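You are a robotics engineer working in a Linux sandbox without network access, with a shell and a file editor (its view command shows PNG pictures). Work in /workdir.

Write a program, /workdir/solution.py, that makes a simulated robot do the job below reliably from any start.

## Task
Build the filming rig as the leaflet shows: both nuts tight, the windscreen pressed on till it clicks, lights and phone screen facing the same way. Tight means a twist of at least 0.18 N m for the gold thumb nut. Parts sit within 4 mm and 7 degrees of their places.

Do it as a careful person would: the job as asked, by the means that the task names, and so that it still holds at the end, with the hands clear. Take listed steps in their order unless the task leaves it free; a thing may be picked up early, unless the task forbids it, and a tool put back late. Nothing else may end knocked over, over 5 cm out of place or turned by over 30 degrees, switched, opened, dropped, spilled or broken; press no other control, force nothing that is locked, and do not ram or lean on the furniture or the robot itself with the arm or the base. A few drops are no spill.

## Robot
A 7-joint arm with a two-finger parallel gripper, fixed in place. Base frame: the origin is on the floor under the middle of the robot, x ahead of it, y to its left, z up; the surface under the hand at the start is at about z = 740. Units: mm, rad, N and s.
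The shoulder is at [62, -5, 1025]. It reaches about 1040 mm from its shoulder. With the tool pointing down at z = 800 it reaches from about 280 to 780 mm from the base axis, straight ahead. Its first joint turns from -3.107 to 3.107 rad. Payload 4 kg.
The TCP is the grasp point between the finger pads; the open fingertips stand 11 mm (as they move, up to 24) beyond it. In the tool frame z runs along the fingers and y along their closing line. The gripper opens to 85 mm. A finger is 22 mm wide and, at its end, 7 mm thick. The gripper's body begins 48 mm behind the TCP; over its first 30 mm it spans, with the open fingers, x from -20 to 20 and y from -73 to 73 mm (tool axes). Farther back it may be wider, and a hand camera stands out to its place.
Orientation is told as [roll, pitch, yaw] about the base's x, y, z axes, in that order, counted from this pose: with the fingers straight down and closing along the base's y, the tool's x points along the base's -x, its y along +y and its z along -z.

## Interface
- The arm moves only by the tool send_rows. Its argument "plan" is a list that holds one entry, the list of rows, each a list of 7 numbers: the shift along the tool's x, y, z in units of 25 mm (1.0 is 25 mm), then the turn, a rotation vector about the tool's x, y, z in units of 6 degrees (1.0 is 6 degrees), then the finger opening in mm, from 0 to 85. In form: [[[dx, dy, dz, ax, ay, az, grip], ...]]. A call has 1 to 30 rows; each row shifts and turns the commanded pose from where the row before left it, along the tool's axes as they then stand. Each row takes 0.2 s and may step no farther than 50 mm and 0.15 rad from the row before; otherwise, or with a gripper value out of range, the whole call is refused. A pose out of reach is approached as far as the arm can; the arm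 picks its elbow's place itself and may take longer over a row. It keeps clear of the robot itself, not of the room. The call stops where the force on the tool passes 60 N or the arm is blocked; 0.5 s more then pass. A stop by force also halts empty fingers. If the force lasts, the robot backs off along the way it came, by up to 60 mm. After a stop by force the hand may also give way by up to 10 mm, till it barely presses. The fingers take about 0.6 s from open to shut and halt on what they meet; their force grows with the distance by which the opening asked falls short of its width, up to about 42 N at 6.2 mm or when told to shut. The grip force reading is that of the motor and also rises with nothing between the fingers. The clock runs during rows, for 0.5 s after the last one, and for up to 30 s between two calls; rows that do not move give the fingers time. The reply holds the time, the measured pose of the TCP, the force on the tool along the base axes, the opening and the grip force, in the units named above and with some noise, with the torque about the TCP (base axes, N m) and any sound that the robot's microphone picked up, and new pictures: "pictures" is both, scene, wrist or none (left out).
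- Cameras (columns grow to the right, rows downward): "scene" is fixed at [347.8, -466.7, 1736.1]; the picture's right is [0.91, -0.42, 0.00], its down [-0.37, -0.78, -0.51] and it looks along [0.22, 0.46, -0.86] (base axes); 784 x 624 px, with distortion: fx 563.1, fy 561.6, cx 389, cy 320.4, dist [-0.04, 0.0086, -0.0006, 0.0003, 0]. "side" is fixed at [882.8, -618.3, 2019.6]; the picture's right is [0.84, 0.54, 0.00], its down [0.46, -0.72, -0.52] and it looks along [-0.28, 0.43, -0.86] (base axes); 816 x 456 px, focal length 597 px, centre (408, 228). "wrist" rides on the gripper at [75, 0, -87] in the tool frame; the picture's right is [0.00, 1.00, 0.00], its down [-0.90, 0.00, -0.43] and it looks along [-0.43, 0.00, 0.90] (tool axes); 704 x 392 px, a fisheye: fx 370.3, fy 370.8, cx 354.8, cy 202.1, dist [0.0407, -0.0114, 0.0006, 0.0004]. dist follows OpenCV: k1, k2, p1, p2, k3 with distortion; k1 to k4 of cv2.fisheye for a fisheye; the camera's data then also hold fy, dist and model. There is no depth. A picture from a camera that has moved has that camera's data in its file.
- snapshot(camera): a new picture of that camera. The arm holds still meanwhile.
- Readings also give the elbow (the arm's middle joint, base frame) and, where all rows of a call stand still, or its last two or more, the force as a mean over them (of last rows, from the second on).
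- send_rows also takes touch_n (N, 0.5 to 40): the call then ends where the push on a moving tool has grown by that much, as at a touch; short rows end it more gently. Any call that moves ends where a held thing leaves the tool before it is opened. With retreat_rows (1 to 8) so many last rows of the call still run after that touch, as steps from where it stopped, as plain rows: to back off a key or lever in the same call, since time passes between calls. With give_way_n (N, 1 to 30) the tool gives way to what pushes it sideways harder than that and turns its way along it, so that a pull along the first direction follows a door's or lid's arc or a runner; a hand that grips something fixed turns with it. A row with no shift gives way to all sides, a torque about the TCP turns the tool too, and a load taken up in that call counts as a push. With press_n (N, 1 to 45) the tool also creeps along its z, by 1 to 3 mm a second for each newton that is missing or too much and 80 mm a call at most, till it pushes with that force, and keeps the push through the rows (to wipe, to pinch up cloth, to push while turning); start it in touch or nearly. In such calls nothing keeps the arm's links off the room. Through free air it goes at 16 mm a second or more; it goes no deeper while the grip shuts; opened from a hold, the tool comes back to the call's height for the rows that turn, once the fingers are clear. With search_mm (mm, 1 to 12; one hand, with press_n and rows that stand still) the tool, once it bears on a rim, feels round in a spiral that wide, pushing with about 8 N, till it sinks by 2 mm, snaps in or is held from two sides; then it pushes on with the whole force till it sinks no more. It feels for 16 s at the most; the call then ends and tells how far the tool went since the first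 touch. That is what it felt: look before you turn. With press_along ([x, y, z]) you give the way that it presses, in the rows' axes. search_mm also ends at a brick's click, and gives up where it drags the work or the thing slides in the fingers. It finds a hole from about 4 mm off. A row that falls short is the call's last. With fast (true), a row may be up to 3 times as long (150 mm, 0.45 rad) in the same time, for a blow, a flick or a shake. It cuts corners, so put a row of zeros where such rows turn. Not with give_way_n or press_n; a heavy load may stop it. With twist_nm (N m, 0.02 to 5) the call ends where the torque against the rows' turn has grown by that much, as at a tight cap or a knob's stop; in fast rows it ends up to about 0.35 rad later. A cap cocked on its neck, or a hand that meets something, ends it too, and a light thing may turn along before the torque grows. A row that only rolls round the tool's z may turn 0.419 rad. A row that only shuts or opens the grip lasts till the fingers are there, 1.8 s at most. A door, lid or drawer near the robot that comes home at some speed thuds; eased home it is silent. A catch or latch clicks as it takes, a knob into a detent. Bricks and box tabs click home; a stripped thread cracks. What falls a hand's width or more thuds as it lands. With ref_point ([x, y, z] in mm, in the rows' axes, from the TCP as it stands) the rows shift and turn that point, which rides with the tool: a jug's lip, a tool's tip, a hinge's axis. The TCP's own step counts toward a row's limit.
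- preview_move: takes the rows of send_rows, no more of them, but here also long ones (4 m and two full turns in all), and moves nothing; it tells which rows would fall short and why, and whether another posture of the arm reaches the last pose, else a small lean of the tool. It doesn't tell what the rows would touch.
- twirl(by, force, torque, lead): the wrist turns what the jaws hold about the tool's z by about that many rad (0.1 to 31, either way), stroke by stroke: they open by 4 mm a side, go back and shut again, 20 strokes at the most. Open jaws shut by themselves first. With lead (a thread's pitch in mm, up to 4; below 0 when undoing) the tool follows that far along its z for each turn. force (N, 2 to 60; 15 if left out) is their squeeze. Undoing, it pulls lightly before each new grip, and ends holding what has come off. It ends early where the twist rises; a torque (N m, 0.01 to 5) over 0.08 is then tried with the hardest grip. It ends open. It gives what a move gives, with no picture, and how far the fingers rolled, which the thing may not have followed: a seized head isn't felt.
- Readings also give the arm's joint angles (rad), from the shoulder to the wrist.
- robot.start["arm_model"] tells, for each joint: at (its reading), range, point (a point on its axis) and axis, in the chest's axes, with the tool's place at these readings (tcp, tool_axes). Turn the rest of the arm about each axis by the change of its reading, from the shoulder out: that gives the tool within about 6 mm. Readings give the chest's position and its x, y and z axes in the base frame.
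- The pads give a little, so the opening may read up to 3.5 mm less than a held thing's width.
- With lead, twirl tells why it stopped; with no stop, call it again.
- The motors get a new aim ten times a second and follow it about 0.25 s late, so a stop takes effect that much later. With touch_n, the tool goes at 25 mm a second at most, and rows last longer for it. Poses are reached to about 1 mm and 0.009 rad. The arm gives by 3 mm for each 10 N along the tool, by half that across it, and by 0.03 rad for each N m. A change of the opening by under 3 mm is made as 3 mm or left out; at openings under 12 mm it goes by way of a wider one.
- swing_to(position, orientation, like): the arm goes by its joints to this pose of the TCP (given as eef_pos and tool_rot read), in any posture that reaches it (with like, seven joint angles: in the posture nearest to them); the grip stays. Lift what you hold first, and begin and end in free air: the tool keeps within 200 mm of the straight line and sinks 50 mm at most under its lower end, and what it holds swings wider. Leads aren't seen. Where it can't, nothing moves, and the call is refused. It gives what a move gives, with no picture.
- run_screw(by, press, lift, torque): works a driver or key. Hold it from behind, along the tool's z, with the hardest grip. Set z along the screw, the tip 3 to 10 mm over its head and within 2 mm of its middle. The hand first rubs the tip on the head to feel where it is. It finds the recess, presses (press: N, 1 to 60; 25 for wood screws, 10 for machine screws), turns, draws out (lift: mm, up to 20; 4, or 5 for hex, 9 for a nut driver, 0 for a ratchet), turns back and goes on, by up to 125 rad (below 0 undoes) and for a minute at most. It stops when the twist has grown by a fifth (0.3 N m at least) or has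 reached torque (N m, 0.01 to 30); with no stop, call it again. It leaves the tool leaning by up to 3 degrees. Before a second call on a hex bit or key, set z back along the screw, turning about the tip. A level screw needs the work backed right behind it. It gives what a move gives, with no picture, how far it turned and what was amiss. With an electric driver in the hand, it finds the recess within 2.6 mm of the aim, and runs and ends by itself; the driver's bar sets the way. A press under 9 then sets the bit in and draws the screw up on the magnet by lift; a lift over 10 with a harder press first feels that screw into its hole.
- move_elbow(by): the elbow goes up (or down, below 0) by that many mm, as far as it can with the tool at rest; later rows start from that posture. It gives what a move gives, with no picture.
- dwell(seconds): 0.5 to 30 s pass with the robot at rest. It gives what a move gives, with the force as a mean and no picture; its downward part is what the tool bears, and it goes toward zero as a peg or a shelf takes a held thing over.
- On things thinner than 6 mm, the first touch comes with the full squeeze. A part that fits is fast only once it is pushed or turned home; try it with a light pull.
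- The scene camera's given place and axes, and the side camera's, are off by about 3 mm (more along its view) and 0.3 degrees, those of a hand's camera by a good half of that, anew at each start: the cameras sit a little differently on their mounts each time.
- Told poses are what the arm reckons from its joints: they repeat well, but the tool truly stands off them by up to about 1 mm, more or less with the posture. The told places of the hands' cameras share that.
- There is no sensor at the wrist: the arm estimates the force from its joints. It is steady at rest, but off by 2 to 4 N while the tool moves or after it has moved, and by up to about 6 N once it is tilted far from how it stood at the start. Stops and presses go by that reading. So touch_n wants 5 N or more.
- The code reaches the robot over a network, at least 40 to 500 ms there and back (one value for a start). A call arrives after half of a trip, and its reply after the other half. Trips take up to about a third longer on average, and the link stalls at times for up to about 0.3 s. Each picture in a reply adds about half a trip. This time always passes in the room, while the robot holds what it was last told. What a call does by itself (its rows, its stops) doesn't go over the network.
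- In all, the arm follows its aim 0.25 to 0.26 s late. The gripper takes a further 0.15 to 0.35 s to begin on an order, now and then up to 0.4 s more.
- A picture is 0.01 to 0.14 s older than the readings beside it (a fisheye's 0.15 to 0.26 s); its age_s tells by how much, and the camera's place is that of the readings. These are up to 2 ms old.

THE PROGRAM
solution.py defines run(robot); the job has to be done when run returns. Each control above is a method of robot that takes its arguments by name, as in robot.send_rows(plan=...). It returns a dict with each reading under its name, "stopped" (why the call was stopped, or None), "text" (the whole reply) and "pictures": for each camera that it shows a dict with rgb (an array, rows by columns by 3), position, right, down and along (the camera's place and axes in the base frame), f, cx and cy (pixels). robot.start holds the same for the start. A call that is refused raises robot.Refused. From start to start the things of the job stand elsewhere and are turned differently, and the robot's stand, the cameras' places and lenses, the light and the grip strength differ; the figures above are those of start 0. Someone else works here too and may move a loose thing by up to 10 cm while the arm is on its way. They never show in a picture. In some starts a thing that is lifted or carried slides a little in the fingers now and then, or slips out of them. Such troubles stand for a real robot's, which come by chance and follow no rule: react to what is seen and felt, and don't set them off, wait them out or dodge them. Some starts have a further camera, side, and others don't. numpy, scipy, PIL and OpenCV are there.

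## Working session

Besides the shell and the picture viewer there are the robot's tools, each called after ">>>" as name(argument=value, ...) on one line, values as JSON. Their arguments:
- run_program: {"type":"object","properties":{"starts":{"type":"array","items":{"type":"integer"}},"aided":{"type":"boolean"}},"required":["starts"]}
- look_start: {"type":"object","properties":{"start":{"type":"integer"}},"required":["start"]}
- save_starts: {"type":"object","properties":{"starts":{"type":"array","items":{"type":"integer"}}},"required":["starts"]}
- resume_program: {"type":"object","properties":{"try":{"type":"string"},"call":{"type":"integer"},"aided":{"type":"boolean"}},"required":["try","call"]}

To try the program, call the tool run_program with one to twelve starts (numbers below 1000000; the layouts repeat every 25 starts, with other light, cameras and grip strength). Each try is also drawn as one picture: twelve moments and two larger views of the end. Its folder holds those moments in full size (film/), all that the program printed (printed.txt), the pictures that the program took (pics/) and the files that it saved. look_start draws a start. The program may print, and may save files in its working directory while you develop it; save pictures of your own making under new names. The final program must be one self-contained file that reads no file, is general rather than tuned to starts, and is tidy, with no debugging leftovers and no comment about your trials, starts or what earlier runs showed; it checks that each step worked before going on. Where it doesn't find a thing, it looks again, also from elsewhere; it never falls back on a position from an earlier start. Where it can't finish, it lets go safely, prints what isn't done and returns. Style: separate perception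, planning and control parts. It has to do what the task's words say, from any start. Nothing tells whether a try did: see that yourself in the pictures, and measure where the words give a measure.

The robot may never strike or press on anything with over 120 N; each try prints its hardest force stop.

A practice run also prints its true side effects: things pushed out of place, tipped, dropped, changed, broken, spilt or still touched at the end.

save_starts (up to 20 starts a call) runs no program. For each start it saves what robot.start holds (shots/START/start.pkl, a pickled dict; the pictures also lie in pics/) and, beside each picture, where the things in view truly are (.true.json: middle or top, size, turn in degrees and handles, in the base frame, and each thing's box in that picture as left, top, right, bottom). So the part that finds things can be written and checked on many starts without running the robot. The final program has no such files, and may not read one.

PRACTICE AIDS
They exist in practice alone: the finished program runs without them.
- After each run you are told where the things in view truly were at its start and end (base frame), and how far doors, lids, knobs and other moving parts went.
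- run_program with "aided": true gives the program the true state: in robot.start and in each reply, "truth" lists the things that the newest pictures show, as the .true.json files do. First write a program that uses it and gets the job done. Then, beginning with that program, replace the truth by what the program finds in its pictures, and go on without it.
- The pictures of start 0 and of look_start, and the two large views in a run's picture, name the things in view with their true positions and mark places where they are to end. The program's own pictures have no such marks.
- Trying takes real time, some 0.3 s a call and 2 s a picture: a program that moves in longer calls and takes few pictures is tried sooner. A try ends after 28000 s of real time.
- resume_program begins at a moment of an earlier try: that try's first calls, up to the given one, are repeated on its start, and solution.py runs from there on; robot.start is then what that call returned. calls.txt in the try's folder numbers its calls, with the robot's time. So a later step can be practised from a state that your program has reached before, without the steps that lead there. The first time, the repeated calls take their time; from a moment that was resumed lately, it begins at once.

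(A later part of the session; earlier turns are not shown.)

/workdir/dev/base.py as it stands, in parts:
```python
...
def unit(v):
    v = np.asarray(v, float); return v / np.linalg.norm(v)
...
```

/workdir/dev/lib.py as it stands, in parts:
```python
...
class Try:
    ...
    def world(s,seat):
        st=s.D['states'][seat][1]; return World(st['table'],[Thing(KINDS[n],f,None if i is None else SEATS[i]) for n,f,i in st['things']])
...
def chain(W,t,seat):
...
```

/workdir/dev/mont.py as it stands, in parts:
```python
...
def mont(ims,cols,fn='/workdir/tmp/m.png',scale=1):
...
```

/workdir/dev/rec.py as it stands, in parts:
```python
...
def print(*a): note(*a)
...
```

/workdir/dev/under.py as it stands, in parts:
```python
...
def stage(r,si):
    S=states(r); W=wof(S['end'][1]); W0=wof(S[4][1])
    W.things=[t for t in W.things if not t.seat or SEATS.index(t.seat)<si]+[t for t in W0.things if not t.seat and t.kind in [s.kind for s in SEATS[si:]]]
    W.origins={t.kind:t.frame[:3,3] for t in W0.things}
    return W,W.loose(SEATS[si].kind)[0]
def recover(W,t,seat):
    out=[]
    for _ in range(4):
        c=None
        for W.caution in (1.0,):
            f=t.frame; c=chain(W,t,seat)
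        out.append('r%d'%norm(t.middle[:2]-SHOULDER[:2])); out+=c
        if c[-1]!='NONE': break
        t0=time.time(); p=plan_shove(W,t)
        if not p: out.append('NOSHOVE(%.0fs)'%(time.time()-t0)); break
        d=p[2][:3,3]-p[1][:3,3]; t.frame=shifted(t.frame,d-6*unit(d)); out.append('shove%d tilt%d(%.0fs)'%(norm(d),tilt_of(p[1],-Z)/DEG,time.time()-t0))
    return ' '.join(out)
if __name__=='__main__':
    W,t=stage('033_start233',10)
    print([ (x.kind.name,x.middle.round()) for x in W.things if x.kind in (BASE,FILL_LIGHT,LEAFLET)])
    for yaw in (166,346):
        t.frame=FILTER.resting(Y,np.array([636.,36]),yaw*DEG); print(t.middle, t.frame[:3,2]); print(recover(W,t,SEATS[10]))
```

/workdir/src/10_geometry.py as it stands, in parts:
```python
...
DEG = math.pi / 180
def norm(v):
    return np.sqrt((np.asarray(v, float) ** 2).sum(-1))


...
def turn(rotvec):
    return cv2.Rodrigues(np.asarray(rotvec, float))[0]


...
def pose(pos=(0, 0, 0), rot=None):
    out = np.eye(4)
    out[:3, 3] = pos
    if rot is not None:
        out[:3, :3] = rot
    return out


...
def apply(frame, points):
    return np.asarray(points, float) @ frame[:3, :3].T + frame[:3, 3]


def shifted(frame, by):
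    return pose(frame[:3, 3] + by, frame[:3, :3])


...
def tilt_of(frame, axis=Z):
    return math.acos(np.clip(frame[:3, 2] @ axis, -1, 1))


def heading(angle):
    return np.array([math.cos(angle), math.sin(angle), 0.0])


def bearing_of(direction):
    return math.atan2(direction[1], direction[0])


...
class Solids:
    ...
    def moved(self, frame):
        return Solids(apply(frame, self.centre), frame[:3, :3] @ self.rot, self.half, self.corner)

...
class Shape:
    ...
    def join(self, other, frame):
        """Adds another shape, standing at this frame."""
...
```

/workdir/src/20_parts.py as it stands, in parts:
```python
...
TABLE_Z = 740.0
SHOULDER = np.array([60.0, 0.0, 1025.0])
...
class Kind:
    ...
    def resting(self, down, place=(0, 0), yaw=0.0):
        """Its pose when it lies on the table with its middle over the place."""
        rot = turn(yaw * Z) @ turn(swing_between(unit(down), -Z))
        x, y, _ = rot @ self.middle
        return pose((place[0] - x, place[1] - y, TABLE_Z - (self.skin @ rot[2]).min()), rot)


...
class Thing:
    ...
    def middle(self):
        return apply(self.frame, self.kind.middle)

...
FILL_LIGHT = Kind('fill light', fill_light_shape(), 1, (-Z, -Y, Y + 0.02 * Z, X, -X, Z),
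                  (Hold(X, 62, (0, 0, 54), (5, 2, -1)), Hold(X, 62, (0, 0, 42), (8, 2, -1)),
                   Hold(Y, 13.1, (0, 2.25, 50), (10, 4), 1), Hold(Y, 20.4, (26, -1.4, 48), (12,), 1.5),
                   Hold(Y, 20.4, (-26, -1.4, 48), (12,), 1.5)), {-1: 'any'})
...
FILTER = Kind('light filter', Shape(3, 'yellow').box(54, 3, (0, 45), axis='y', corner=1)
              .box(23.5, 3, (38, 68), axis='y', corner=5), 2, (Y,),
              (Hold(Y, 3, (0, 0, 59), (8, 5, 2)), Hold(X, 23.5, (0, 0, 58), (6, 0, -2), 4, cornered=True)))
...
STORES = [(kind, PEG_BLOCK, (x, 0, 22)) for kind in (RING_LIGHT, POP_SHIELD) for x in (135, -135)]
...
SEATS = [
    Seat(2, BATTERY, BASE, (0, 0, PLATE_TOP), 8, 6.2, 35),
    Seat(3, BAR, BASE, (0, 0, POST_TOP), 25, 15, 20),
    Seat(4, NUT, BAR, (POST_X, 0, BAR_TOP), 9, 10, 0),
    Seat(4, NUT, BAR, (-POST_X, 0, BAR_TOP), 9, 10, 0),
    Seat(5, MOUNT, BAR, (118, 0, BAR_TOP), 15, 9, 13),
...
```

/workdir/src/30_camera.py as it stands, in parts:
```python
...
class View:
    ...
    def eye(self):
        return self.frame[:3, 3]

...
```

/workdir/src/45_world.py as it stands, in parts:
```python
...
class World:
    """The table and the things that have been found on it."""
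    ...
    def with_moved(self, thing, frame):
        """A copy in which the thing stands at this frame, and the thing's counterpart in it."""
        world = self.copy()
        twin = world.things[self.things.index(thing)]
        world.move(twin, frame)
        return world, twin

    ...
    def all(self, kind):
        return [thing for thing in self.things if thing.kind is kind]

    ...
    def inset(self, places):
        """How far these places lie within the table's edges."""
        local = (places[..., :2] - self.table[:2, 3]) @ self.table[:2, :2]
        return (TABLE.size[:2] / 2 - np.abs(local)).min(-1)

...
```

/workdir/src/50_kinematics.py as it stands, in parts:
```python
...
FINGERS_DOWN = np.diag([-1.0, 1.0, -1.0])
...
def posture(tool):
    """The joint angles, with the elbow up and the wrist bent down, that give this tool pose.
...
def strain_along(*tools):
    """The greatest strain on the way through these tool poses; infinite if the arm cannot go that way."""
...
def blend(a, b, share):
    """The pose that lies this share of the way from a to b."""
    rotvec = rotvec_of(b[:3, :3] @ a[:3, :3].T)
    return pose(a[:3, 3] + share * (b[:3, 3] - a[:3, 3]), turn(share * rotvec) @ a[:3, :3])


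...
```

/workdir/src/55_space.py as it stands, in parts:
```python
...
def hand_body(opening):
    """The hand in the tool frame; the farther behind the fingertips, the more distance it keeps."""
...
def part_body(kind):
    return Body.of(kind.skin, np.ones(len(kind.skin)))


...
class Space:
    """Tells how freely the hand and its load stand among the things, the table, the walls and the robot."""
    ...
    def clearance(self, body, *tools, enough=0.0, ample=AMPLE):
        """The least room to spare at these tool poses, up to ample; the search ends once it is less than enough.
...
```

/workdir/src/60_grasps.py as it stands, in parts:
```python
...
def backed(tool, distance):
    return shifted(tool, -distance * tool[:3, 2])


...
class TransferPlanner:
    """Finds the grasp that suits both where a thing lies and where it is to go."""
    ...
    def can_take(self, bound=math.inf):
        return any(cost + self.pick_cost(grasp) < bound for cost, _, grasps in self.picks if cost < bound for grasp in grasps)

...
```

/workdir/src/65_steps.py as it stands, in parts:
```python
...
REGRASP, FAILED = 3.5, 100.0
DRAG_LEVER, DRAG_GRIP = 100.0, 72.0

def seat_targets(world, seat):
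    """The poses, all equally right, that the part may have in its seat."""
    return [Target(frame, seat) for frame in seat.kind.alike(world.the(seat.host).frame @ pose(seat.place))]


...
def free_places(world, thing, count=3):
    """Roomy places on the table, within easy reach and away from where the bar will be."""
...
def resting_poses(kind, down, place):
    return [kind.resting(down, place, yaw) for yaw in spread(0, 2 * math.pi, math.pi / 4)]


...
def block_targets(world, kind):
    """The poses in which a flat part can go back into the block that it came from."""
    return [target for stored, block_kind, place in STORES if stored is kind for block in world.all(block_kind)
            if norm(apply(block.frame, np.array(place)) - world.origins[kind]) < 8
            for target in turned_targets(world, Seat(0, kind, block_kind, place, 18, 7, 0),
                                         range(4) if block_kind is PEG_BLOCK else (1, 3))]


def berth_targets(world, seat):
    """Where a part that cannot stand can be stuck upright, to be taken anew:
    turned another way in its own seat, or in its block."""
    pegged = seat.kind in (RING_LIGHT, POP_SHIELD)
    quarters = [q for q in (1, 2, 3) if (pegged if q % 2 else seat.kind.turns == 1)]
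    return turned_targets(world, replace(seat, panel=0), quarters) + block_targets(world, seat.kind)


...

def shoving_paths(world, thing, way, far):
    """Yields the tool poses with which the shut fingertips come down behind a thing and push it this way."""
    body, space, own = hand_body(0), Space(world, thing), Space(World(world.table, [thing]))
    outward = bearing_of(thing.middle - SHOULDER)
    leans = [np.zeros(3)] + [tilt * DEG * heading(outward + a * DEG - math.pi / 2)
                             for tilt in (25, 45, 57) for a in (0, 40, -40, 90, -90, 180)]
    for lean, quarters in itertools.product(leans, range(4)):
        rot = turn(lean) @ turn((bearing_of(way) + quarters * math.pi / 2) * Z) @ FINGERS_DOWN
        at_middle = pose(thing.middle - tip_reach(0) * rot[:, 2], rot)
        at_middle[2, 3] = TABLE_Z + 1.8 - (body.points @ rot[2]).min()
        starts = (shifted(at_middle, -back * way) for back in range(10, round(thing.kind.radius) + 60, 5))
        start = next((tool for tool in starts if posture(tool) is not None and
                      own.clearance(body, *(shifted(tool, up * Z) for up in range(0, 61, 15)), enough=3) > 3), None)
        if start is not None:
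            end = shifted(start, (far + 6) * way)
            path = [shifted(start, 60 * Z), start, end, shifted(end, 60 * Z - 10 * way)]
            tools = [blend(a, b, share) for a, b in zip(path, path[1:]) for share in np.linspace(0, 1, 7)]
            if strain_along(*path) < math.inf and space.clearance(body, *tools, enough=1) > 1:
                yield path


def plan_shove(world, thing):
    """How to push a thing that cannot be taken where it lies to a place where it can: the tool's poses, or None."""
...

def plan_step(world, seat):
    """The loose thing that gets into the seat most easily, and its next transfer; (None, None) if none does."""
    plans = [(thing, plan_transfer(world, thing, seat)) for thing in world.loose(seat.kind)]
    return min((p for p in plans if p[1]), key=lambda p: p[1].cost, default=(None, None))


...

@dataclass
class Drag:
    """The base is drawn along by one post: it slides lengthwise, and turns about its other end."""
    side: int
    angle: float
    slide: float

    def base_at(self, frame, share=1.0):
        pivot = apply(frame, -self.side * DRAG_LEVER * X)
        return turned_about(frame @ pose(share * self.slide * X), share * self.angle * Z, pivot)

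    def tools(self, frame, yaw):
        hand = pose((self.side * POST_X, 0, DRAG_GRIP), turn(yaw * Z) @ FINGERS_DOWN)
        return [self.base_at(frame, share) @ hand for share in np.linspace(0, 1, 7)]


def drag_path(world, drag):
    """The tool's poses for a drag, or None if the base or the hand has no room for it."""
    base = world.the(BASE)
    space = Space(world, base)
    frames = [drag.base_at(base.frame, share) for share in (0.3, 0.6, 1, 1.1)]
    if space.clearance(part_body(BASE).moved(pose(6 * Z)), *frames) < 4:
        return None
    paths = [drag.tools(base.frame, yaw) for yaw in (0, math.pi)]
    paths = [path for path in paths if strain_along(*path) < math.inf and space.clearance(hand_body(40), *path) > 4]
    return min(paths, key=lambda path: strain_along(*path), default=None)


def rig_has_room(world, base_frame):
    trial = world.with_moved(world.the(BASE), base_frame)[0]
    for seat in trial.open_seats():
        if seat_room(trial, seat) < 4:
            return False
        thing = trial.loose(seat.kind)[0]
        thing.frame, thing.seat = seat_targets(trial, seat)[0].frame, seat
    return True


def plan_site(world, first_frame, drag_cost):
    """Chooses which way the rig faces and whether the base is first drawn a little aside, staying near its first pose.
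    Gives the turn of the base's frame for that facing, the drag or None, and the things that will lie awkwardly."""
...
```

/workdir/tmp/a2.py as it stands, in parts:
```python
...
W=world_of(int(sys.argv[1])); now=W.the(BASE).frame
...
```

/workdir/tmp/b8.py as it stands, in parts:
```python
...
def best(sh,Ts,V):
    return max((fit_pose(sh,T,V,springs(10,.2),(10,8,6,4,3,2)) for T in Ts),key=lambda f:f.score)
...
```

View /workdir/tmp/m.png

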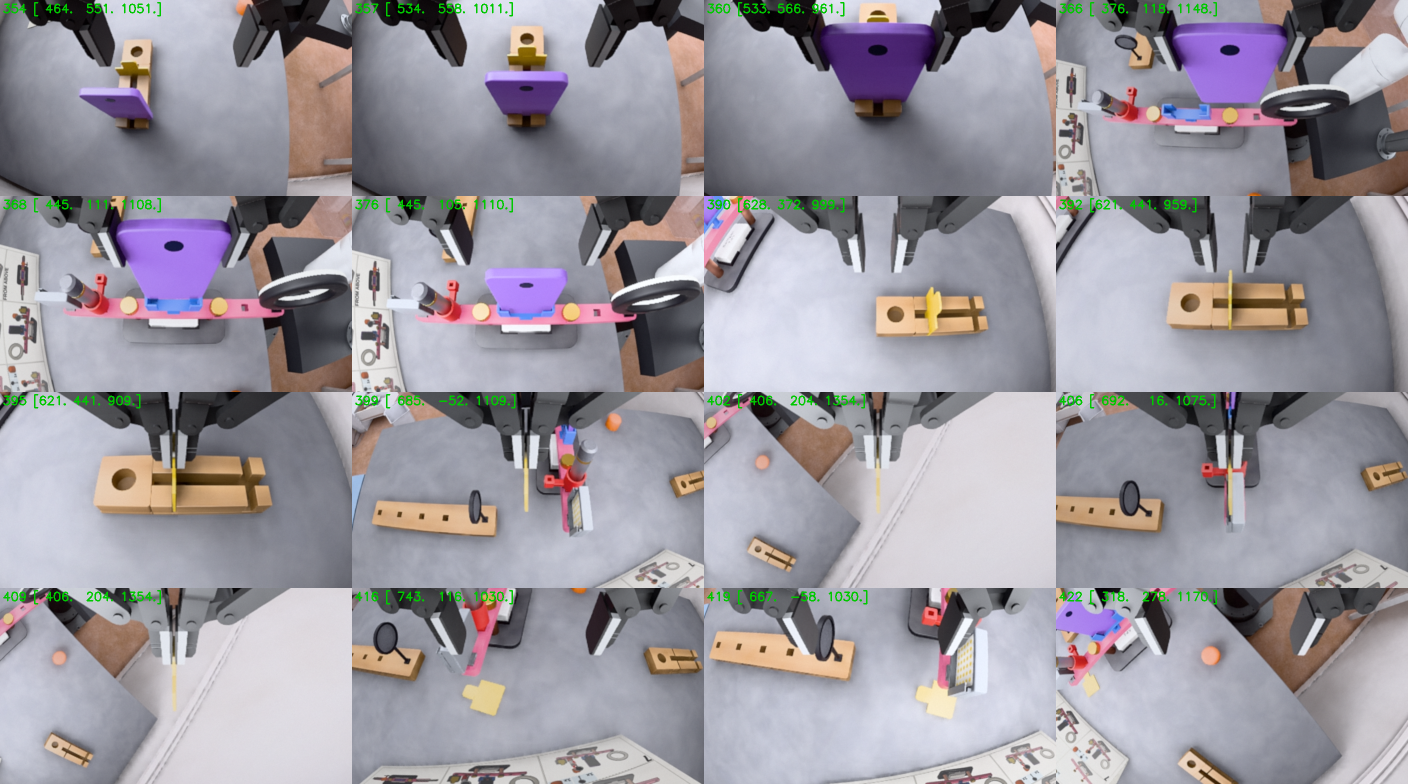

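```bash
cd /workdir && export OMP_NUM_THREADS=1 OPENBLAS_NUM_THREADS=1; cat > dev/drops.py <<'E'
__name__='x'
exec(open('/workdir/dev/under.py').read())
si,n=int(sys.argv[1]),int(sys.argv[2]); seat=SEATS[si]; k=seat.kind
only=os.environ.get('ONLY') if (os:=__import__('os')) else None
for r in sys.argv[3:]:
  for c in range(n):
    if only and f'{r}.{c}' not in only.split(): continue
    rng=np.random.default_rng([si,int(r),c]); W,t=stage('033_start'+r,si); sp=Space(W,t)
    goal=seat_targets(W,seat)[0].frame[:2,3]; a=1 if c%2==0 else rng.uniform(0,1)
    for _ in range(999):
        f=k.resting(k.downs[rng.integers(k.stands,len(k.downs))],a*goal+(1-a)*t.middle[:2]+rng.normal(0,55,2),rng.uniform(0,7))
        if sp.clearance(part_body(k),shifted(f,3*Z))>0 and W.inset(apply(f,k.skin)).min()>10: break
    t.frame=f
    print(k.name[:7],f'{r}.{c}',recover(W,t,seat),flush=True)
E
(timeout 560 python3 dev/drops.py 10 6 233 234 235 236 > tmp/d1.txt &  timeout 560 python3 dev/drops.py 10 6 237 238 239 240 241 > tmp/d2.txt; wait); cat tmp/d1.txt tmp/d2.txt | cut -c8-170 | grep -E "NONE"; cat tmp/d1.txt tmp/d2.txt | wc -l
```

```text
 233.0 r495 NONE NOSHOVE(8s)
 234.0 r462 NONE NOSHOVE(8s)
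 234.1 r387 NONE shove56 tilt25(2s) r337 NONE shove56 tilt0(2s) r287 NONE shove56 tilt0(1s) r266 NONE shove56 tilt0(1s)
 234.2 r385 NONE shove55 tilt57(2s) r337 NONE shove55 tilt25(2s) r287 NONE shove56 tilt0(1s) r254 NONE shove55 tilt25(1s)
 234.3 r582 NONE shove55 tilt25(1s) r532 NONE shove55 tilt25(1s) r482 NONE shove56 tilt0(2s) r432 NONE shove55 tilt0(1s)
 234.4 r465 NONE shove55 tilt45(2s) r432 NONE shove55 tilt45(2s) r398 NONE shove56 tilt45(2s) r350 NONE shove56 tilt25(1s)
 234.5 r409 NONE shove56 tilt25(1s) r359 NONE shove56 tilt0(1s) r309 NONE shove56 tilt0(1s) r276 NONE shove56 tilt0(1s)
 236.0 r711 NONE NOSHOVE(5s)
 236.2 r713 NONE NOSHOVE(8s)
 236.5 r683 NONE NOSHOVE(6s)
 237.0 r610 NONE NOSHOVE(14s)
 237.1 r593 NONE NOSHOVE(8s)
 237.3 r562 NONE shove56 tilt45(1s) r470 c19.4 pick30 place30 ->90 (1s) c8.3 pick52 place36 ->SEAT (0s)
 238.3 r538 NONE NOSHOVE(10s)
 239.2 r647 NONE shove56 tilt45(4s) r624 c10.6 pick23 place67 ->SEAT (1s)
 239.4 r580 NONE shove55 tilt45(3s) r470 c17.8 pick32 place30 ->90 (1s) c6.3 pick45 place45 ->SEAT (0s)
 240.2 r477 NONE NOSHOVE(9s)
 241.3 r584 NONE NOSHOVE(10s)
54
```

```bash
cd /workdir && export OMP_NUM_THREADS=1 OPENBLAS_NUM_THREADS=1; python3 - <<'E'
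p='dev/under.py'; s=open(p).read()
a=s.index('def recover'); b=s.index("if __name__")
s=s[:a]+'''def recover(W,t,seat):
    out=[]
    for n in range(4):
        out.append('r%d'%norm(t.middle[:2]-SHOULDER[:2]))
        for W.caution in (1.0,0.4) if n else (1.0,):
            c=chain(W,t,seat)
            if c[-1]!='NONE': break
        out+=c
        if c[-1]!='NONE': return 'OK '+' '.join(out)
        t0=time.time(); p=plan_shove(W,t)
        if not p:
            out.append('NOSHOVE(%.0fs)'%(time.time()-t0))
            if n: break
            continue
        d=p[2][:3,3]-p[1][:3,3]; t.frame=shifted(t.frame,d-6*unit(d)); out.append('shove%d tilt%d(%.0fs)'%(norm(d),tilt_of(p[1],-Z)/DEG,time.time()-t0))
    return 'FAIL '+' '.join(out)
'''+s[b:]
open(p,'w').write(s)
E
cat > tmp/t1.py <<'E'
__name__='x'
exec(open('/workdir/dev/under.py').read())
W,t=stage('033_start234',10); seat=SEATS[10]
print([(x.kind.name,x.middle.round()) for x in W.things if not x.seat or x.kind is FILL_LIGHT])
print('berths',len(block_targets(W,FILTER)), W.origins[FILTER], [apply(b.frame,np.array(p)) for s,k,p in STORES if s is FILTER for b in W.all(k)])
for place in free_places(W,t):
    res=[]
    for f in resting_poses(FILTER,Y,place):
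        P=TransferPlanner(*W.with_moved(t,f))
        res.append(tuple(None if b is None else round(float(b.cost),1) for b in (P.best(seat_targets(W,seat)),P.best(block_targets(W,FILTER)))))
    print(place.round(),res)
E
python3 tmp/t1.py & ONLY="233.0 234.0 236.0 236.2 236.5 237.0 237.1 238.3 240.2 241.3" timeout 500 python3 dev/drops.py 10 6 233 234 236 237 238 240 241 | cut -c8-170; wait
```

```text
[('peg block', array([ 603., -171.,  752.])), ('slotted block', array([561., 504., 751.])), ('base', array([559., 146., 786.])), ('leaflet', array([870., 201., 877.])), ('fill light', array([551., -33., 848.])), ('pop shield', array([608., -36., 807.])), ('light filter', array([563., 496., 780.])), ('windscreen', array([451., 529., 760.]))]
berths 2 [563.09 496.   745.57] [array([563.26, 495.49, 745.49]), array([559.66, 513.13, 745.5 ])]
[ 432. -287.  740.] [(None, None), (None, None), (None, None), (None, None), (None, None), (None, None), (None, None), (None, None)]
[375. 349. 740.] [(None, None), (None, None), (None, None), (None, None), (None, None), (None, None), (None, None), (None, None)]
[ 444. -170.  740.] [(None, None), (None, None), (None, None), (None, None), (None, None), (None, None), (None, None), (None, None)]
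 233.0 OK r495 NONE NOSHOVE(7s) r495 c17.9 pick25 place22 ->90 (1s) c5.9 pick45 place44 ->SEAT (0s)
 234.0 FAIL r462 NONE NOSHOVE(7s) r462 NONE NOSHOVE(7s)
 236.0 FAIL r711 NONE NOSHOVE(5s) r711 NONE NOSHOVE(5s)
 236.2 OK r713 NONE NOSHOVE(8s) r713 c8.5 pick60 place29 ->SEAT (0s)
 236.5 FAIL r683 NONE NOSHOVE(6s) r683 NONE NOSHOVE(6s)
 237.0 FAIL r610 NONE NOSHOVE(13s) r610 NONE NOSHOVE(13s)
 237.1 FAIL r593 NONE NOSHOVE(7s) r593 NONE NOSHOVE(8s)
 238.3 FAIL r538 NONE NOSHOVE(9s) r538 NONE NOSHOVE(10s)
 240.2 FAIL r477 NONE NOSHOVE(9s) r477 NONE NOSHOVE(9s)
 241.3 OK r584 NONE NOSHOVE(11s) r584 c19.0 pick52 place37 ->slotted block (1s) c0.1 pick0 place0 ->SEAT (0s)
```

```bash
cd /workdir && export OMP_NUM_THREADS=1 OPENBLAS_NUM_THREADS=1; cat > dev/flatok.py <<'E'
__name__='x'
exec(open('/workdir/dev/under.py').read())
si=int(sys.argv[1]); seat=SEATS[si]
for r in sys.argv[2:]:
    r=r.split('/')[-1]
    try: W,t=stage(r,si); assert W.all(seat.host)
    except Exception as e: continue
    out=[]
    for place in free_places(W,t,2):
        s=''
        for f in resting_poses(t.kind,t.kind.downs[0],place):
            P=TransferPlanner(*W.with_moved(t,f))
            s+='S' if P.best(seat_targets(W,seat)) else 'b' if P.best(berth_targets(W,seat)) else '.'
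        out.append(s)
    g=seat_targets(W,seat)[0].frame; front=-g[:3,1]
    print(int(r[-3:])%25,r,out,'r%d'%norm(g[:2,3]-SHOULDER[:2]),'front%d'%(((bearing_of(front)-bearing_of(g[:3,3]-SHOULDER))/DEG+180)%360-180),flush=True)
E
(timeout 570 python3 dev/flatok.py 10 runs/029_* runs/031_* > tmp/d1.txt & timeout 570 python3 dev/flatok.py 10 runs/030_* runs/033_start23[3-6] > tmp/d2.txt; wait); cat tmp/d1.txt tmp/d2.txt | sort -n; cat src/50_kinematics.py | sed -n 5,70p
```

```text
0 031_start225 ['SSSSSSSS', 'SSSSSSSS'] r375 front51
1 031_start226 ['SSSSSSSS', 'SSSSSSSS'] r695 front-52
2 029_start202 ['SSSSSSSS', 'SSSSSSSS'] r567 front28
3 029_start203 ['SSSSSSSS', 'SSSSSSSS'] r674 front-109
4 029_start204 ['......S.', 'SS......'] r687 front-44
5 029_start205 ['SSSSSSSS', 'SSSSSSSS'] r557 front-103
6 029_start206 ['SSSSSSSS', 'SSSSSSSS'] r472 front112
7 029_start207 ['SSSSSSSS', 'SSSSSSSS'] r289 front128
8 029_start208 ['SSS..SSS', 'SSSSSSSS'] r555 front-98
8 033_start233 ['SSS..SSS', 'SSSSSSSS'] r553 front-98
9 029_start209 ['........', '........'] r486 front-178
9 033_start234 ['........', '........'] r486 front-179
10 029_start210 ['SSS..SSS', 'SSS..SSS'] r603 front-83
10 033_start235 ['SSS..SSS', 'SSS..SSS'] r605 front-84
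11 029_start211 ['SSSSSSSS', 'SSSSSSSS'] r600 front-23
11 033_start236 ['......S.', 'SS......'] r658 front-51
12 030_start212 ['SSSSSSSS', 'SSSSSSSS'] r601 front-26
13 030_start213 ['SS......', '......S.'] r591 front-51
14 030_start214 ['SSSSSSSS', 'SSSSSSSS'] r567 front-85
15 030_start215 ['........', 'S.S.....'] r481 front170
16 030_start216 ['SSSSSSSS', 'SSSSSSSS'] r581 front-164
17 030_start217 ['......SS', '..S...S.'] r602 front-50
18 030_start218 ['Sbbb..bS', 'bb.SbbbS'] r660 front-86
19 030_start219 ['bbb..bSS', 'S.bbbbbb'] r443 front-156
20 030_start220 ['SSS..SSS', 'SSSSSSSS'] r554 front-115
21 031_start221 ['SSSSSSSS', 'SSSSSSSS'] r363 front65
22 031_start222 ['SSSSSSSS', 'SSSSSSSS'] r677 front-70
23 031_start223 ['......SS', 'S.S.....'] r525 front-167
24 031_start224 ['SSSSSSSS', 'SSSSSSSS'] r586 front-31

UPPER_ARM, FOREARM, WRIST_TO_TCP = 420.8, 314.3, 309.5
JOINT_LOW = np.array([-2.95, -2.1, -2.95, 0.33, -2.9, 0.12, -2.85])
JOINT_HIGH = np.array([2.95, 2.1, 2.95, 2.47, 2.9, 1.97, 2.85])
FINGERS_DOWN = np.diag([-1.0, 1.0, -1.0])


def tool_of(joints):
    """Where the tool stands at these joint angles."""
    q = joints
    upper = turn(q[0] * Z) @ turn(q[1] * Y)
    fore = upper @ turn(-q[2] * Z) @ turn(q[3] * Y)
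    hand = fore @ turn(-q[4] * Z) @ turn(q[5] * Y) @ turn((math.pi - q[6]) * Z)
    return pose(SHOULDER + UPPER_ARM * upper[:, 2] + FOREARM * fore[:, 2] + WRIST_TO_TCP * hand[:, 2], hand)


def posture(tool):
    """The joint angles, with the elbow up and the wrist bent down, that give this tool pose.
    None if it is out of reach, or where the wrist would tip over to the other side."""
    x, y, z = tool[:3, 3] - WRIST_TO_TCP * tool[:3, 2] - SHOULDER
    bend = (x * x + y * y + z * z - UPPER_ARM ** 2 - FOREARM ** 2) / (2 * UPPER_ARM * FOREARM)
    if not math.cos(JOINT_HIGH[3]) < bend < math.cos(JOINT_LOW[3]) or math.hypot(x, y) < 130:
        return None
    q1, q4 = math.atan2(y, x), math.acos(bend)
    q2 = math.atan2(math.hypot(x, y), z) - math.atan2(FOREARM * math.sin(q4), UPPER_ARM + FOREARM * bend)
    m = turn(-(q2 + q4) * Y) @ turn(-q1 * Z) @ tool[:3, :3]
    q = np.array([q1, q2, 0, q4, -math.atan2(m[1, 2], m[0, 2]), math.acos(min(m[2, 2], 1)), math.atan2(m[2, 1], m[2, 0])])
    return q if ((q > JOINT_LOW) & (q < JOINT_HIGH)).all() and (m[0, 2] > 0.05 or abs(m[1, 2]) > 0.48) else None


def strain_of(joints):
    """Grows as the joints near the ends of their ranges, and as the wrist straightens or bends outward."""
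    slack = np.minimum(joints - JOINT_LOW, JOINT_HIGH - joints) / np.array([1, 1, 1, 0.4, 1.2, 0.45, 1.2])
    return float(np.maximum(1 - slack, 0) ** 2 @ (1, 1, 1, 1, 1, 2.5, 1) + 2 * max(abs(joints[4]) - 1.4, 0))


def strain_along(*tools):
    """The greatest strain on the way through these tool poses; infinite if the arm cannot go that way."""
    chain = []
    for tool in tools:
        joints = posture(tool)
        if joints is None or (chain and np.abs(joints - chain[-1]).max() > 1.0):
            return math.inf
        chain.append(joints)
    return max(map(strain_of, chain))


def blend(a, b, share):
    """The pose that lies this share of the way from a to b."""
    rotvec = rotvec_of(b[:3, :3] @ a[:3, :3].T)
    return pose(a[:3, 3] + share * (b[:3, 3] - a[:3, 3]), turn(share * rotvec) @ a[:3, :3])


def camera_stand(eye, bearing, lean):
    """The tool pose that puts the hand camera at the eye, leaning from straight down toward the bearing."""
    along = heading(bearing) * math.sin(lean) - Z * math.cos(lean)
    right = heading(bearing - math.pi / 2)
    return pose(eye, np.array([right, np.cross(along, right), along]).T) @ inv(CAMERA_MOUNT)
```

```bash
cd /workdir && export OMP_NUM_THREADS=1 OPENBLAS_NUM_THREADS=1; R="233 234 235 236 237 238 239 240 241"; (for s in 9 7 5 8; do python3 dev/drops.py $s 4 $R; done > tmp/b1.txt 2>&1 & for s in 11 12 4 6; do python3 dev/drops.py $s 4 $R; done > tmp/b2.txt 2>&1; wait); cat tmp/b1.txt tmp/b2.txt | awk '{k=substr($0,1,7); n[k]++; if($0~/FAIL/)f[k]++} END{for(k in n)print k,f[k]+0,n[k]}'; grep -h FAIL tmp/b1.txt tmp/b2.txt | cut -c1-130
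```

```text
Still running in the background as job /tmp/bash_jobs.1000/4a49f0e9e811 (pid 3396).
```

```bash
cd /workdir; cat tmp/b1.txt tmp/b2.txt | awk '{k=substr($0,1,7); n[k]++; if($0~/FAIL/)f[k]++} END{for(k in n)print k,f[k]+0,n[k]}'; grep -hE "FAIL|Error" tmp/b1.txt tmp/b2.txt | cut -c1-130
```

```text
fill li 5 36
windscr 7 36
pop shi 3 36
ring li 1 36
microph 7 35
phone 2 5 36
phone 237.3 FAIL r579 NONE NOSHOVE(7s) r579 NONE NOSHOVE(8s)
phone 241.0 FAIL r691 NONE shove56 tilt0(2s) r693 NONE shove55 tilt25(2s) r682 NONE shove56 tilt0(2s) r683 NONE shove56 tilt0(5s)
phone 241.1 FAIL r572 NONE NOSHOVE(7s) r572 NONE NOSHOVE(7s)
phone 241.2 FAIL r567 NONE NOSHOVE(10s) r567 NONE NOSHOVE(9s)
phone 241.3 FAIL r531 NONE shove55 tilt25(4s) r483 NONE shove56 tilt0(6s) r433 NONE shove56 tilt0(6s) r383 NONE shove55 tilt0(6s)
ring li 233.2 FAIL r133 NONE NOSHOVE(0s) r133 NONE NOSHOVE(0s)
fill li 233.0 FAIL r507 NONE NOSHOVE(30s) r507 NONE NOSHOVE(29s)
fill li 234.0 FAIL r475 NONE NOSHOVE(19s) r475 NONE NOSHOVE(18s)
fill li 234.3 FAIL r541 NONE NOSHOVE(19s) r541 NONE NOSHOVE(19s)
fill li 236.0 FAIL r713 NONE NOSHOVE(22s) r713 NONE NOSHOVE(21s)
fill li 237.0 FAIL r641 NONE shove56 tilt0(24s) r607 NONE NOSHOVE(28s)
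pop shi 236.2 FAIL r660 NONE NOSHOVE(6s) r660 NONE NOSHOVE(6s)
pop shi 240.3 FAIL r555 NONE NOSHOVE(5s) r555 NONE NOSHOVE(5s)
pop shi 241.3 FAIL r553 NONE NOSHOVE(10s) r553 NONE NOSHOVE(10s)
windscr 235.0 FAIL r555 NONE NOSHOVE(43s) r555 NONE NOSHOVE(47s)
windscr 237.0 FAIL r584 NONE NOSHOVE(19s) r584 NONE NOSHOVE(20s)
windscr 237.2 FAIL r556 NONE NOSHOVE(44s) r556 NONE NOSHOVE(44s)
windscr 238.2 FAIL r560 NONE NOSHOVE(20s) r560 NONE NOSHOVE(22s)
windscr 239.2 FAIL r526 NONE NOSHOVE(24s) r526 NONE NOSHOVE(22s)
windscr 239.3 FAIL r584 NONE NOSHOVE(50s) r584 NONE NOSHOVE(54s)
windscr 240.2 FAIL r505 NONE NOSHOVE(17s) r505 NONE NOSHOVE(17s)
microph 233.2 FAIL r570 NONE shove55 tilt25(1s) r527 NONE shove91 tilt0(8s) r609 NONE shove56 tilt25(1s) r567 NONE shove55 tilt0(0
microph 234.0 FAIL r521 NONE NOSHOVE(23s) r521 NONE NOSHOVE(22s)
microph 235.2 FAIL r557 NONE NOSHOVE(38s) r557 NONE NOSHOVE(38s)
microph 236.2 FAIL r489 NONE shove55 tilt25(2s) r455 NONE shove56 tilt45(2s) r421 NONE shove56 tilt45(2s) r387 NONE shove55 tilt45
microph 236.3 FAIL r470 NONE NOSHOVE(7s) r470 NONE NOSHOVE(7s)
microph 237.0 FAIL r606 NONE NOSHOVE(28s) r606 NONE NOSHOVE(27s)
microph 237.2 FAIL r557 NONE NOSHOVE(17s) r557 NONE NOSHOVE(17s)
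```

```bash
cd /workdir && export OMP_NUM_THREADS=1 OPENBLAS_NUM_THREADS=1; python3 - <<'E'
p='dev/under.py'; s=open(p).read()
s=s.replace("def recover(",'''def case(si,r,c):
    seat=SEATS[si]; k=seat.kind
    rng=np.random.default_rng([si,int(r),c]); W,t=stage('033_start'+r,si); sp=Space(W,t)
    goal=seat_targets(W,seat)[0].frame[:2,3]; a=1 if c%2==0 else rng.uniform(0,1)
    for _ in range(999):
        f=k.resting(k.downs[rng.integers(k.stands,len(k.downs))],a*goal+(1-a)*t.middle[:2]+rng.normal(0,55,2),rng.uniform(0,7))
        if sp.clearance(part_body(k),shifted(f,3*Z))>0 and W.inset(apply(f,k.skin)).min()>10: break
    t.frame=f
    return W,t,seat
def topview(W,t,title,half=190):
    im=np.full((2*half,2*half,3),255,np.uint8); c=t.middle
    P=np.vstack([np.c_[apply(x.frame,x.kind.skin),np.full(len(x.kind.skin),x is t)] for x in W.things])
    for x,y,z,me in P[np.argsort(P[:,2]+1000*P[:,3])]:
        h=np.clip((z-740)/160,0,1); col=(230,0,0) if me else (int(200-200*h),int(200-100*h),int(160+95*h))
        cv2.circle(im,(int(half-(y-c[1])),int(half-(x-c[0]))),1 if me else 3,col,-1)
    d=unit((SHOULDER-c)[:2]); cv2.arrowedLine(im,(30,half*2-30),(int(30-25*d[1]),int(half*2-30-25*d[0])),(0,0,0),1)
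    cv2.putText(im,title+' r%d'%norm((SHOULDER-c)[:2]),(4,20),0,.6,(0,110,0),2); cv2.rectangle(im,(0,0),(2*half-1,2*half-1),(0,0,0))
    return im
def recover(''',1)
open(p,'w').write(s)
open('dev/drops.py','w').write('''__name__='x'
exec(open('/workdir/dev/under.py').read())
for key in sys.argv[1:]:
    si,r,c=key.split('.'); W,t,seat=case(int(si),r,int(c))
    print(t.kind.name[:7],key,recover(W,t,seat),flush=True)
''')
E
echo "9.237.3 9.241.1 9.241.2 5.233.0 5.234.0 5.234.3 5.236.0 5.237.0 11.236.2 11.240.3 11.241.3 12.235.0 12.237.0 12.237.2 12.238.2 12.239.2 12.239.3 12.240.2 8.234.0 8.235.2 8.236.3 8.237.0 8.237.2 10.234.0 10.236.0 10.236.5 10.237.0 10.237.1 10.238.3 10.240.2" > tmp/hard.txt
cat > tmp/t2.py <<'E'
__name__='x'
exec(open('/workdir/dev/under.py').read())
ims=[]
for key in open('tmp/hard.txt').read().split():
    si,r,c=key.split('.'); W,t,seat=case(int(si),r,int(c)); ims.append(topview(W,t,t.kind.name[:6]+' '+key))
mont(ims,6,scale=.66)
E
python3 tmp/t2.py
```

```text
(no output)
```

View /workdir/tmp/m.png

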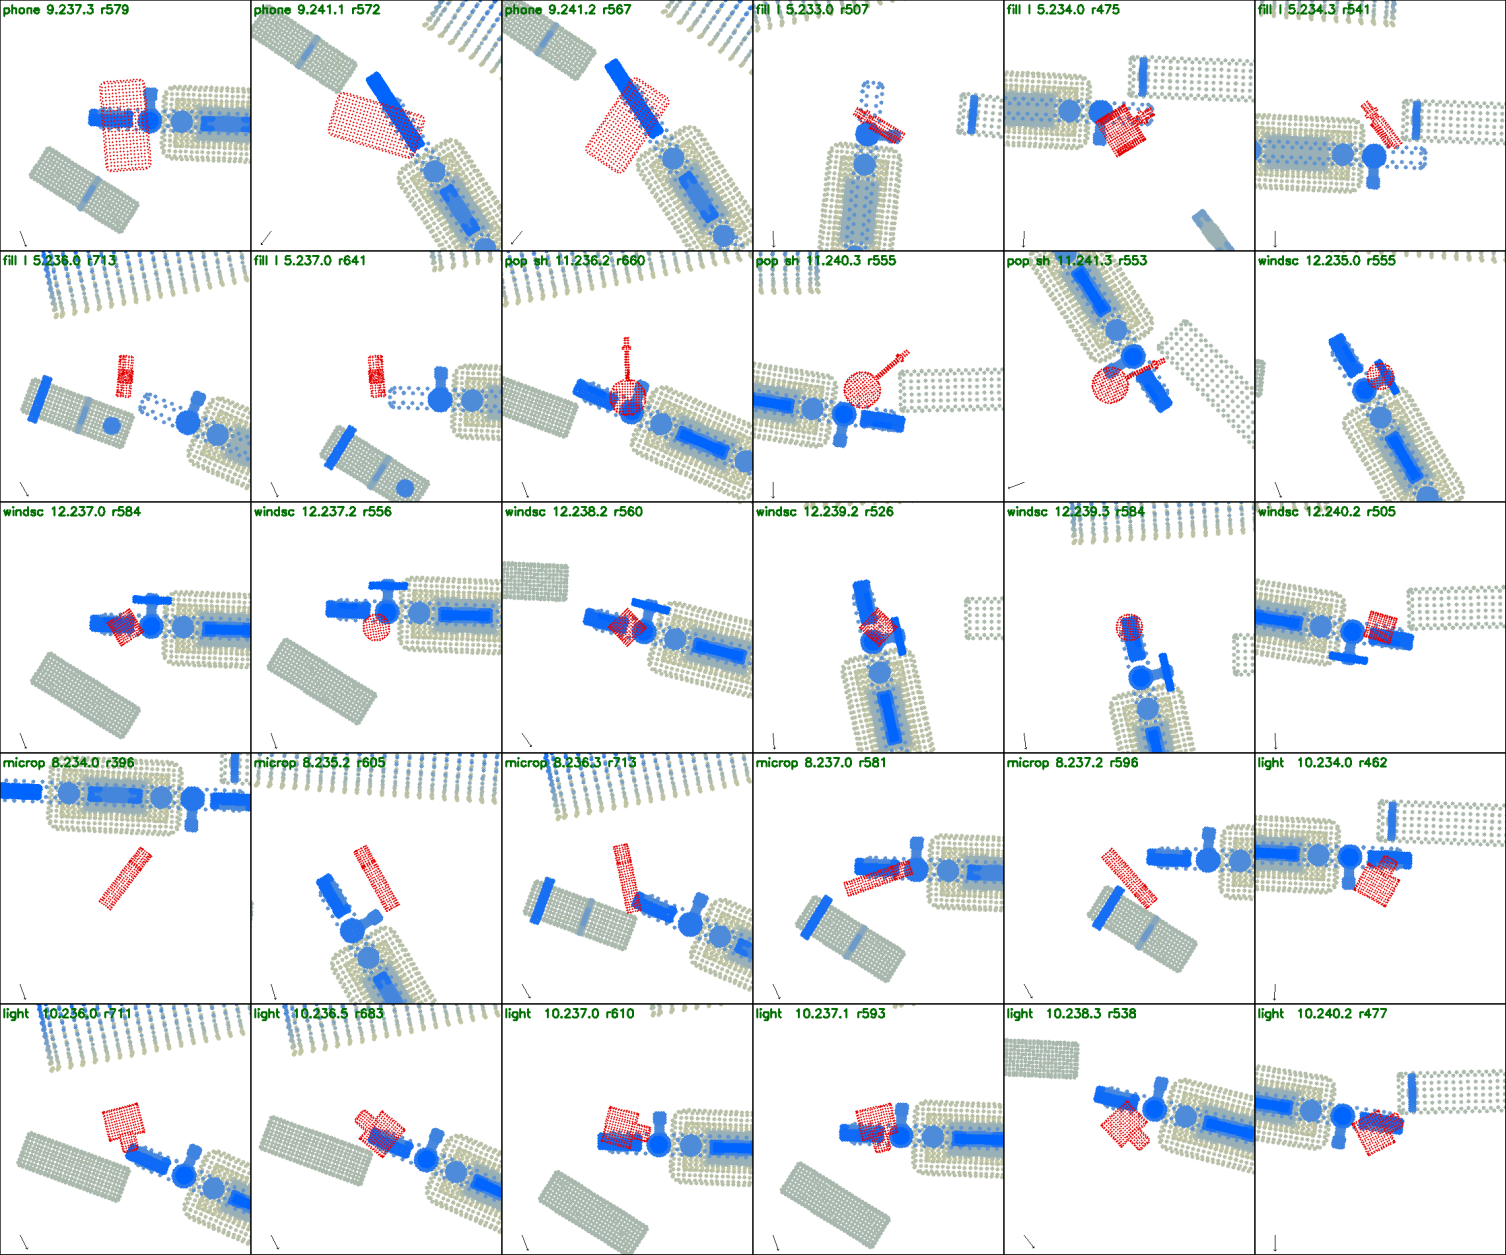

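```bash
cd /workdir && export OMP_NUM_THREADS=1 OPENBLAS_NUM_THREADS=1; pkill -f dev/drops.py; sleep 1; pkill -f dev/drops.py; cat tmp/b1.txt tmp/b2.txt | wc -l; python3 - <<'E'
p='src/65_steps.py'; s=open(p).read()
a=s.index('def shoving_paths'); b=s.index('def plan_step')
s=s[:a]+'''@dataclass
class Shove:
    """The shut fingertips move a thing over the table: they push it from behind, or press on its top and draw it along."""
    start: np.ndarray      # the tool's pose before it moves the thing
    shift: np.ndarray
    on_top: bool

    @property
    def path(self):
        end = shifted(self.start, self.shift)
        return [backed(self.start, SHOVE_STAND_OFF), self.start, end, backed(end, SHOVE_STAND_OFF)]


def top_spots(thing, way):
    """Level places on a flat thing's top, from its middle forward."""
    skin = apply(thing.frame, thing.kind.skin)
    for ahead in range(0, round(thing.kind.radius), 10):
        spot = thing.middle + ahead * way
        tops = [skin[norm((skin - spot - 8 * side)[:, :2]) < 6, 2].max(initial=0) for side in (X, Y, -X, -Y)]
        if TABLE_Z < min(tops) and max(tops) < min(min(tops) + 2.5, TABLE_Z + 25):
            yield np.append(spot[:2], max(tops))


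def shoving_stands(world, thing, way):
    """Yields the tool poses at which the fingertips can begin to move a thing this way, and whether they are on top."""
    body, space, own = hand_body(0), Space(world, thing), Space(World(world.table, [thing]))
    behind = [np.append((thing.middle - back * way)[:2], TABLE_Z + 1.8) for back in range(10, round(thing.kind.radius) + 60, 5)]
    on_top = [spot + 4 * Z for spot in top_spots(thing, way)]
    leans = [(0, 0)] + list(itertools.product((25, 45, 57, 66), (0, 90, -90, 180, 45, -45, 135, -135)))
    for (tilt, toward), quarters in itertools.product(leans, range(4)):
        bearing = bearing_of(way) + toward * DEG
        rot = turn(tilt * DEG * heading(bearing - math.pi / 2)) @ turn((bearing + quarters * math.pi / 2) * Z) @ FINGERS_DOWN
        points = body.points @ rot.T
        tip = points[points[:, 2] < points[:, 2].min() + 0.5].mean(0)
        if norm(tip) > 35 or posture(pose(thing.middle - tip, rot)) is None:
            continue
        pushing = (pose(spot - tip, rot) for spot in behind)
        pushing = (tool for tool in pushing
                   if own.clearance(body, *(backed(tool, d) for d in range(0, 61, 15)), enough=3, ample=4) > 3)
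        for tool, pressing in [*((pose(spot - tip, rot), True) for spot in on_top),
                               *((tool, False) for tool in itertools.islice(pushing, 1))]:
            if space.clearance(body, *(backed(tool, d) for d in np.linspace(0, SHOVE_STAND_OFF, 7)), enough=1, ample=2) > 1:
                yield tool, pressing


def has_room(space, shove):
    path = shove.path
    tools = [blend(a, b, share) for a, b in zip(path[1:], path[2:]) for share in np.linspace(1, 0, 8, endpoint=False)]
    return strain_along(*path) < math.inf and space.clearance(hand_body(0), *tools, enough=1, ample=2) > 1


def plan_shove(world, thing):
    """How to move a thing that cannot be taken where it lies to a place where it can; None if there is no way."""
    space, body = Space(world, thing), part_body(thing.kind).moved(shifted(thing.frame, 2 * Z))
    need = min(space.clearance(body, np.eye(4), enough=-np.inf), 1) - 1.5
    inward = bearing_of(SHOULDER - thing.middle)
    stands = functools.lru_cache(lambda bearing: list(shoving_stands(world, thing, heading(bearing))))
    second_best = None
    for far, bearing in itertools.product((50, 85, 120), inward + np.array(sorted(range(-180, 180, 15), key=abs)) * DEG):
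        way = heading(bearing)
        end = shifted(thing.frame, far * way)
        if (world.inset(apply(end, thing.kind.skin)).min() > 30
                and space.clearance(body, *(pose(d * way) for d in range(10, far + 11, 10)), enough=need) >= need):
            shoves = (Shove(tool, (far + 6) * way, on_top) for tool, on_top in stands(bearing))
            shove = next((shove for shove in shoves if has_room(space, shove)), None)
            if shove:
                planner = TransferPlanner(*world.with_moved(thing, end))
                if planner.can_take(3):
                    return shove
                second_best = second_best or (shove if planner.can_take(8) else None)
    return second_best


'''+s[b:]
s=s.replace("DRAG_LEVER, DRAG_GRIP = 100.0, 72.0","DRAG_LEVER, DRAG_GRIP, SHOVE_STAND_OFF = 100.0, 72.0, 70.0")
open(p,'w').write(s)
p='dev/under.py'; s=open(p).read()
s=s.replace("d=p[2][:3,3]-p[1][:3,3];","d=p.shift;").replace("'shove%d tilt%d(%.0fs)'%(norm(d),tilt_of(p[1],-Z)/DEG","'%s%d tilt%d(%.0fs)'%('DRAW' if p.on_top else 'push',norm(d),tilt_of(p.start,-Z)/DEG")
open(p,'w').write(s)
E
sed -i 's/8\.2/4.2/g' tmp/hard.txt; sed -i 's/12\.234\.2/12.238.2/; s/234\.2 4\.234/238.2 4.234/' tmp/hard.txt; echo "9.237.3 9.241.1 9.241.2 5.233.0 5.234.0 5.234.3 5.236.0 5.237.0 11.236.2 11.240.3 11.241.3 12.235.0 12.237.0 12.237.2 12.238.2 12.239.2 12.239.3 12.240.2 4.234.0 4.235.2 4.236.3 4.237.0 4.237.2 10.234.0 10.236.0 10.236.5 10.237.0 10.237.1 10.238.3 10.240.2" > tmp/hard.txt
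timeout 570 xargs -a tmp/hard.txt -n1 -P2 python3 dev/drops.py > tmp/h1.txt 2>&1; cut -c1-150 tmp/h1.txt
```

```text
228
phone 9.237.3 FAIL r579 NONE NOSHOVE(3s) r579 NONE NOSHOVE(3s)
phone 9.241.2 FAIL r567 NONE DRAW55 tilt25(6s) r517 NONE DRAW55 tilt0(8s) r467 NONE DRAW55 tilt0(10s) r417 NONE DRAW55 tilt0(11s)
fill li 5.233.0 OK r507 NONE NOSHOVE(4s) r507 NONE push56 tilt57(1s) r496 c8.9 pick60 place29 ->SEAT (4s)
fill li 5.234.0 OK r475 NONE DRAW56 tilt25(0s) r425 c7.6 pick31 place59 ->0 (3s) c0.0 pick0 place0 ->SEAT (0s)
fill li 5.234.3 FAIL r541 NONE NOSHOVE(2s) r541 NONE NOSHOVE(2s)
phone 9.241.1 FAIL r572 NONE DRAW56 tilt25(3s) r524 NONE DRAW56 tilt0(8s) r474 NONE DRAW56 tilt0(11s) r424 NONE DRAW56 tilt0(15s)
fill li 5.236.0 FAIL r713 NONE NOSHOVE(2s) r713 NONE NOSHOVE(2s)
pop shi 11.236.2 OK r660 NONE DRAW55 tilt57(3s) r625 c9.1 pick40 place52 ->SEAT (1s)
pop shi 11.240.3 OK r555 NONE DRAW56 tilt25(1s) r599 c21.2 pick13 place13 ->92 (2s) c14.1 pick39 place52 ->peg block (1s) c0.2 pick0 place0 ->SEAT (0s
pop shi 11.241.3 OK r553 NONE DRAW56 tilt25(4s) r503 c21.0 pick10 place9 ->92 (2s) c10.2 pick62 place30 ->SEAT (1s)
windscr 12.235.0 OK r555 NONE NOSHOVE(2s) r555 NONE push91 tilt57(4s) r602 c7.3 pick45 place46 ->90 (7s) c1.7 pick45 place45 ->SEAT (0s)
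windscr 12.237.0 FAIL r584 NONE NOSHOVE(3s) r584 NONE NOSHOVE(3s)
windscr 12.237.2 FAIL r556 NONE NOSHOVE(3s) r556 NONE NOSHOVE(3s)
windscr 12.238.2 OK r560 NONE NOSHOVE(3s) r560 NONE push56 tilt57(3s) r609 c9.2 pick30 place16 ->90 (2s) c1.7 pick45 place45 ->SEAT (0s)
windscr 12.239.2 FAIL r526 NONE NOSHOVE(3s) r526 NONE NOSHOVE(3s)
fill li 5.237.0 FAIL r641 NONE push56 tilt25(2s) r598 NONE NOSHOVE(4s)
windscr 12.239.3 OK r584 NONE push56 tilt57(7s) r628 c7.6 pick45 place46 ->90 (7s) c1.8 pick45 place44 ->SEAT (0s)
windscr 12.240.2 FAIL r505 NONE NOSHOVE(2s) r505 NONE NOSHOVE(2s)
microph 4.234.0 FAIL r521 NONE NOSHOVE(2s) r521 NONE NOSHOVE(2s)
microph 4.236.3 FAIL r470 NONE NOSHOVE(2s) r470 NONE NOSHOVE(2s)
microph 4.235.2 FAIL r557 NONE NOSHOVE(6s) r557 NONE NOSHOVE(8s)
microph 4.237.0 FAIL r606 NONE NOSHOVE(4s) r606 NONE NOSHOVE(4s)
microph 4.237.2 FAIL r557 NONE NOSHOVE(3s) r557 NONE NOSHOVE(3s)
light f 10.236.0 OK r711 NONE NOSHOVE(2s) r711 NONE DRAW56 tilt45(3s) r755 c18.6 pick9 place7 ->90 (2s) c6.7 pick52 place36 ->SEAT (0s)
light f 10.236.5 OK r683 NONE DRAW56 tilt45(3s) r727 c18.3 pick14 place7 ->90 (2s) c6.7 pick52 place36 ->SEAT (0s)
light f 10.237.0 FAIL r610 NONE NOSHOVE(5s) r610 NONE NOSHOVE(5s)
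light f 10.237.1 OK r593 NONE NOSHOVE(6s) r593 NONE DRAW56 tilt45(6s) r543 c19.7 pick16 place15 ->90 (1s) c8.3 pick52 place36 ->SEAT (0s)
light f 10.238.3 OK r538 NONE DRAW56 tilt25(7s) r490 c15.3 pick15 place14 ->90 (1s) c6.2 pick60 place29 ->SEAT (0s)
light f 10.240.2 OK r477 NONE DRAW56 tilt45(5s) r429 c10.8 pick60 place30 ->SEAT (1s)
light f 10.234.0 FAIL r462 NONE DRAW56 tilt25(5s) r414 NONE DRAW56 tilt0(8s) r364 NONE DRAW56 tilt0(8s) r314 NONE DRAW56 tilt0(7s)
```

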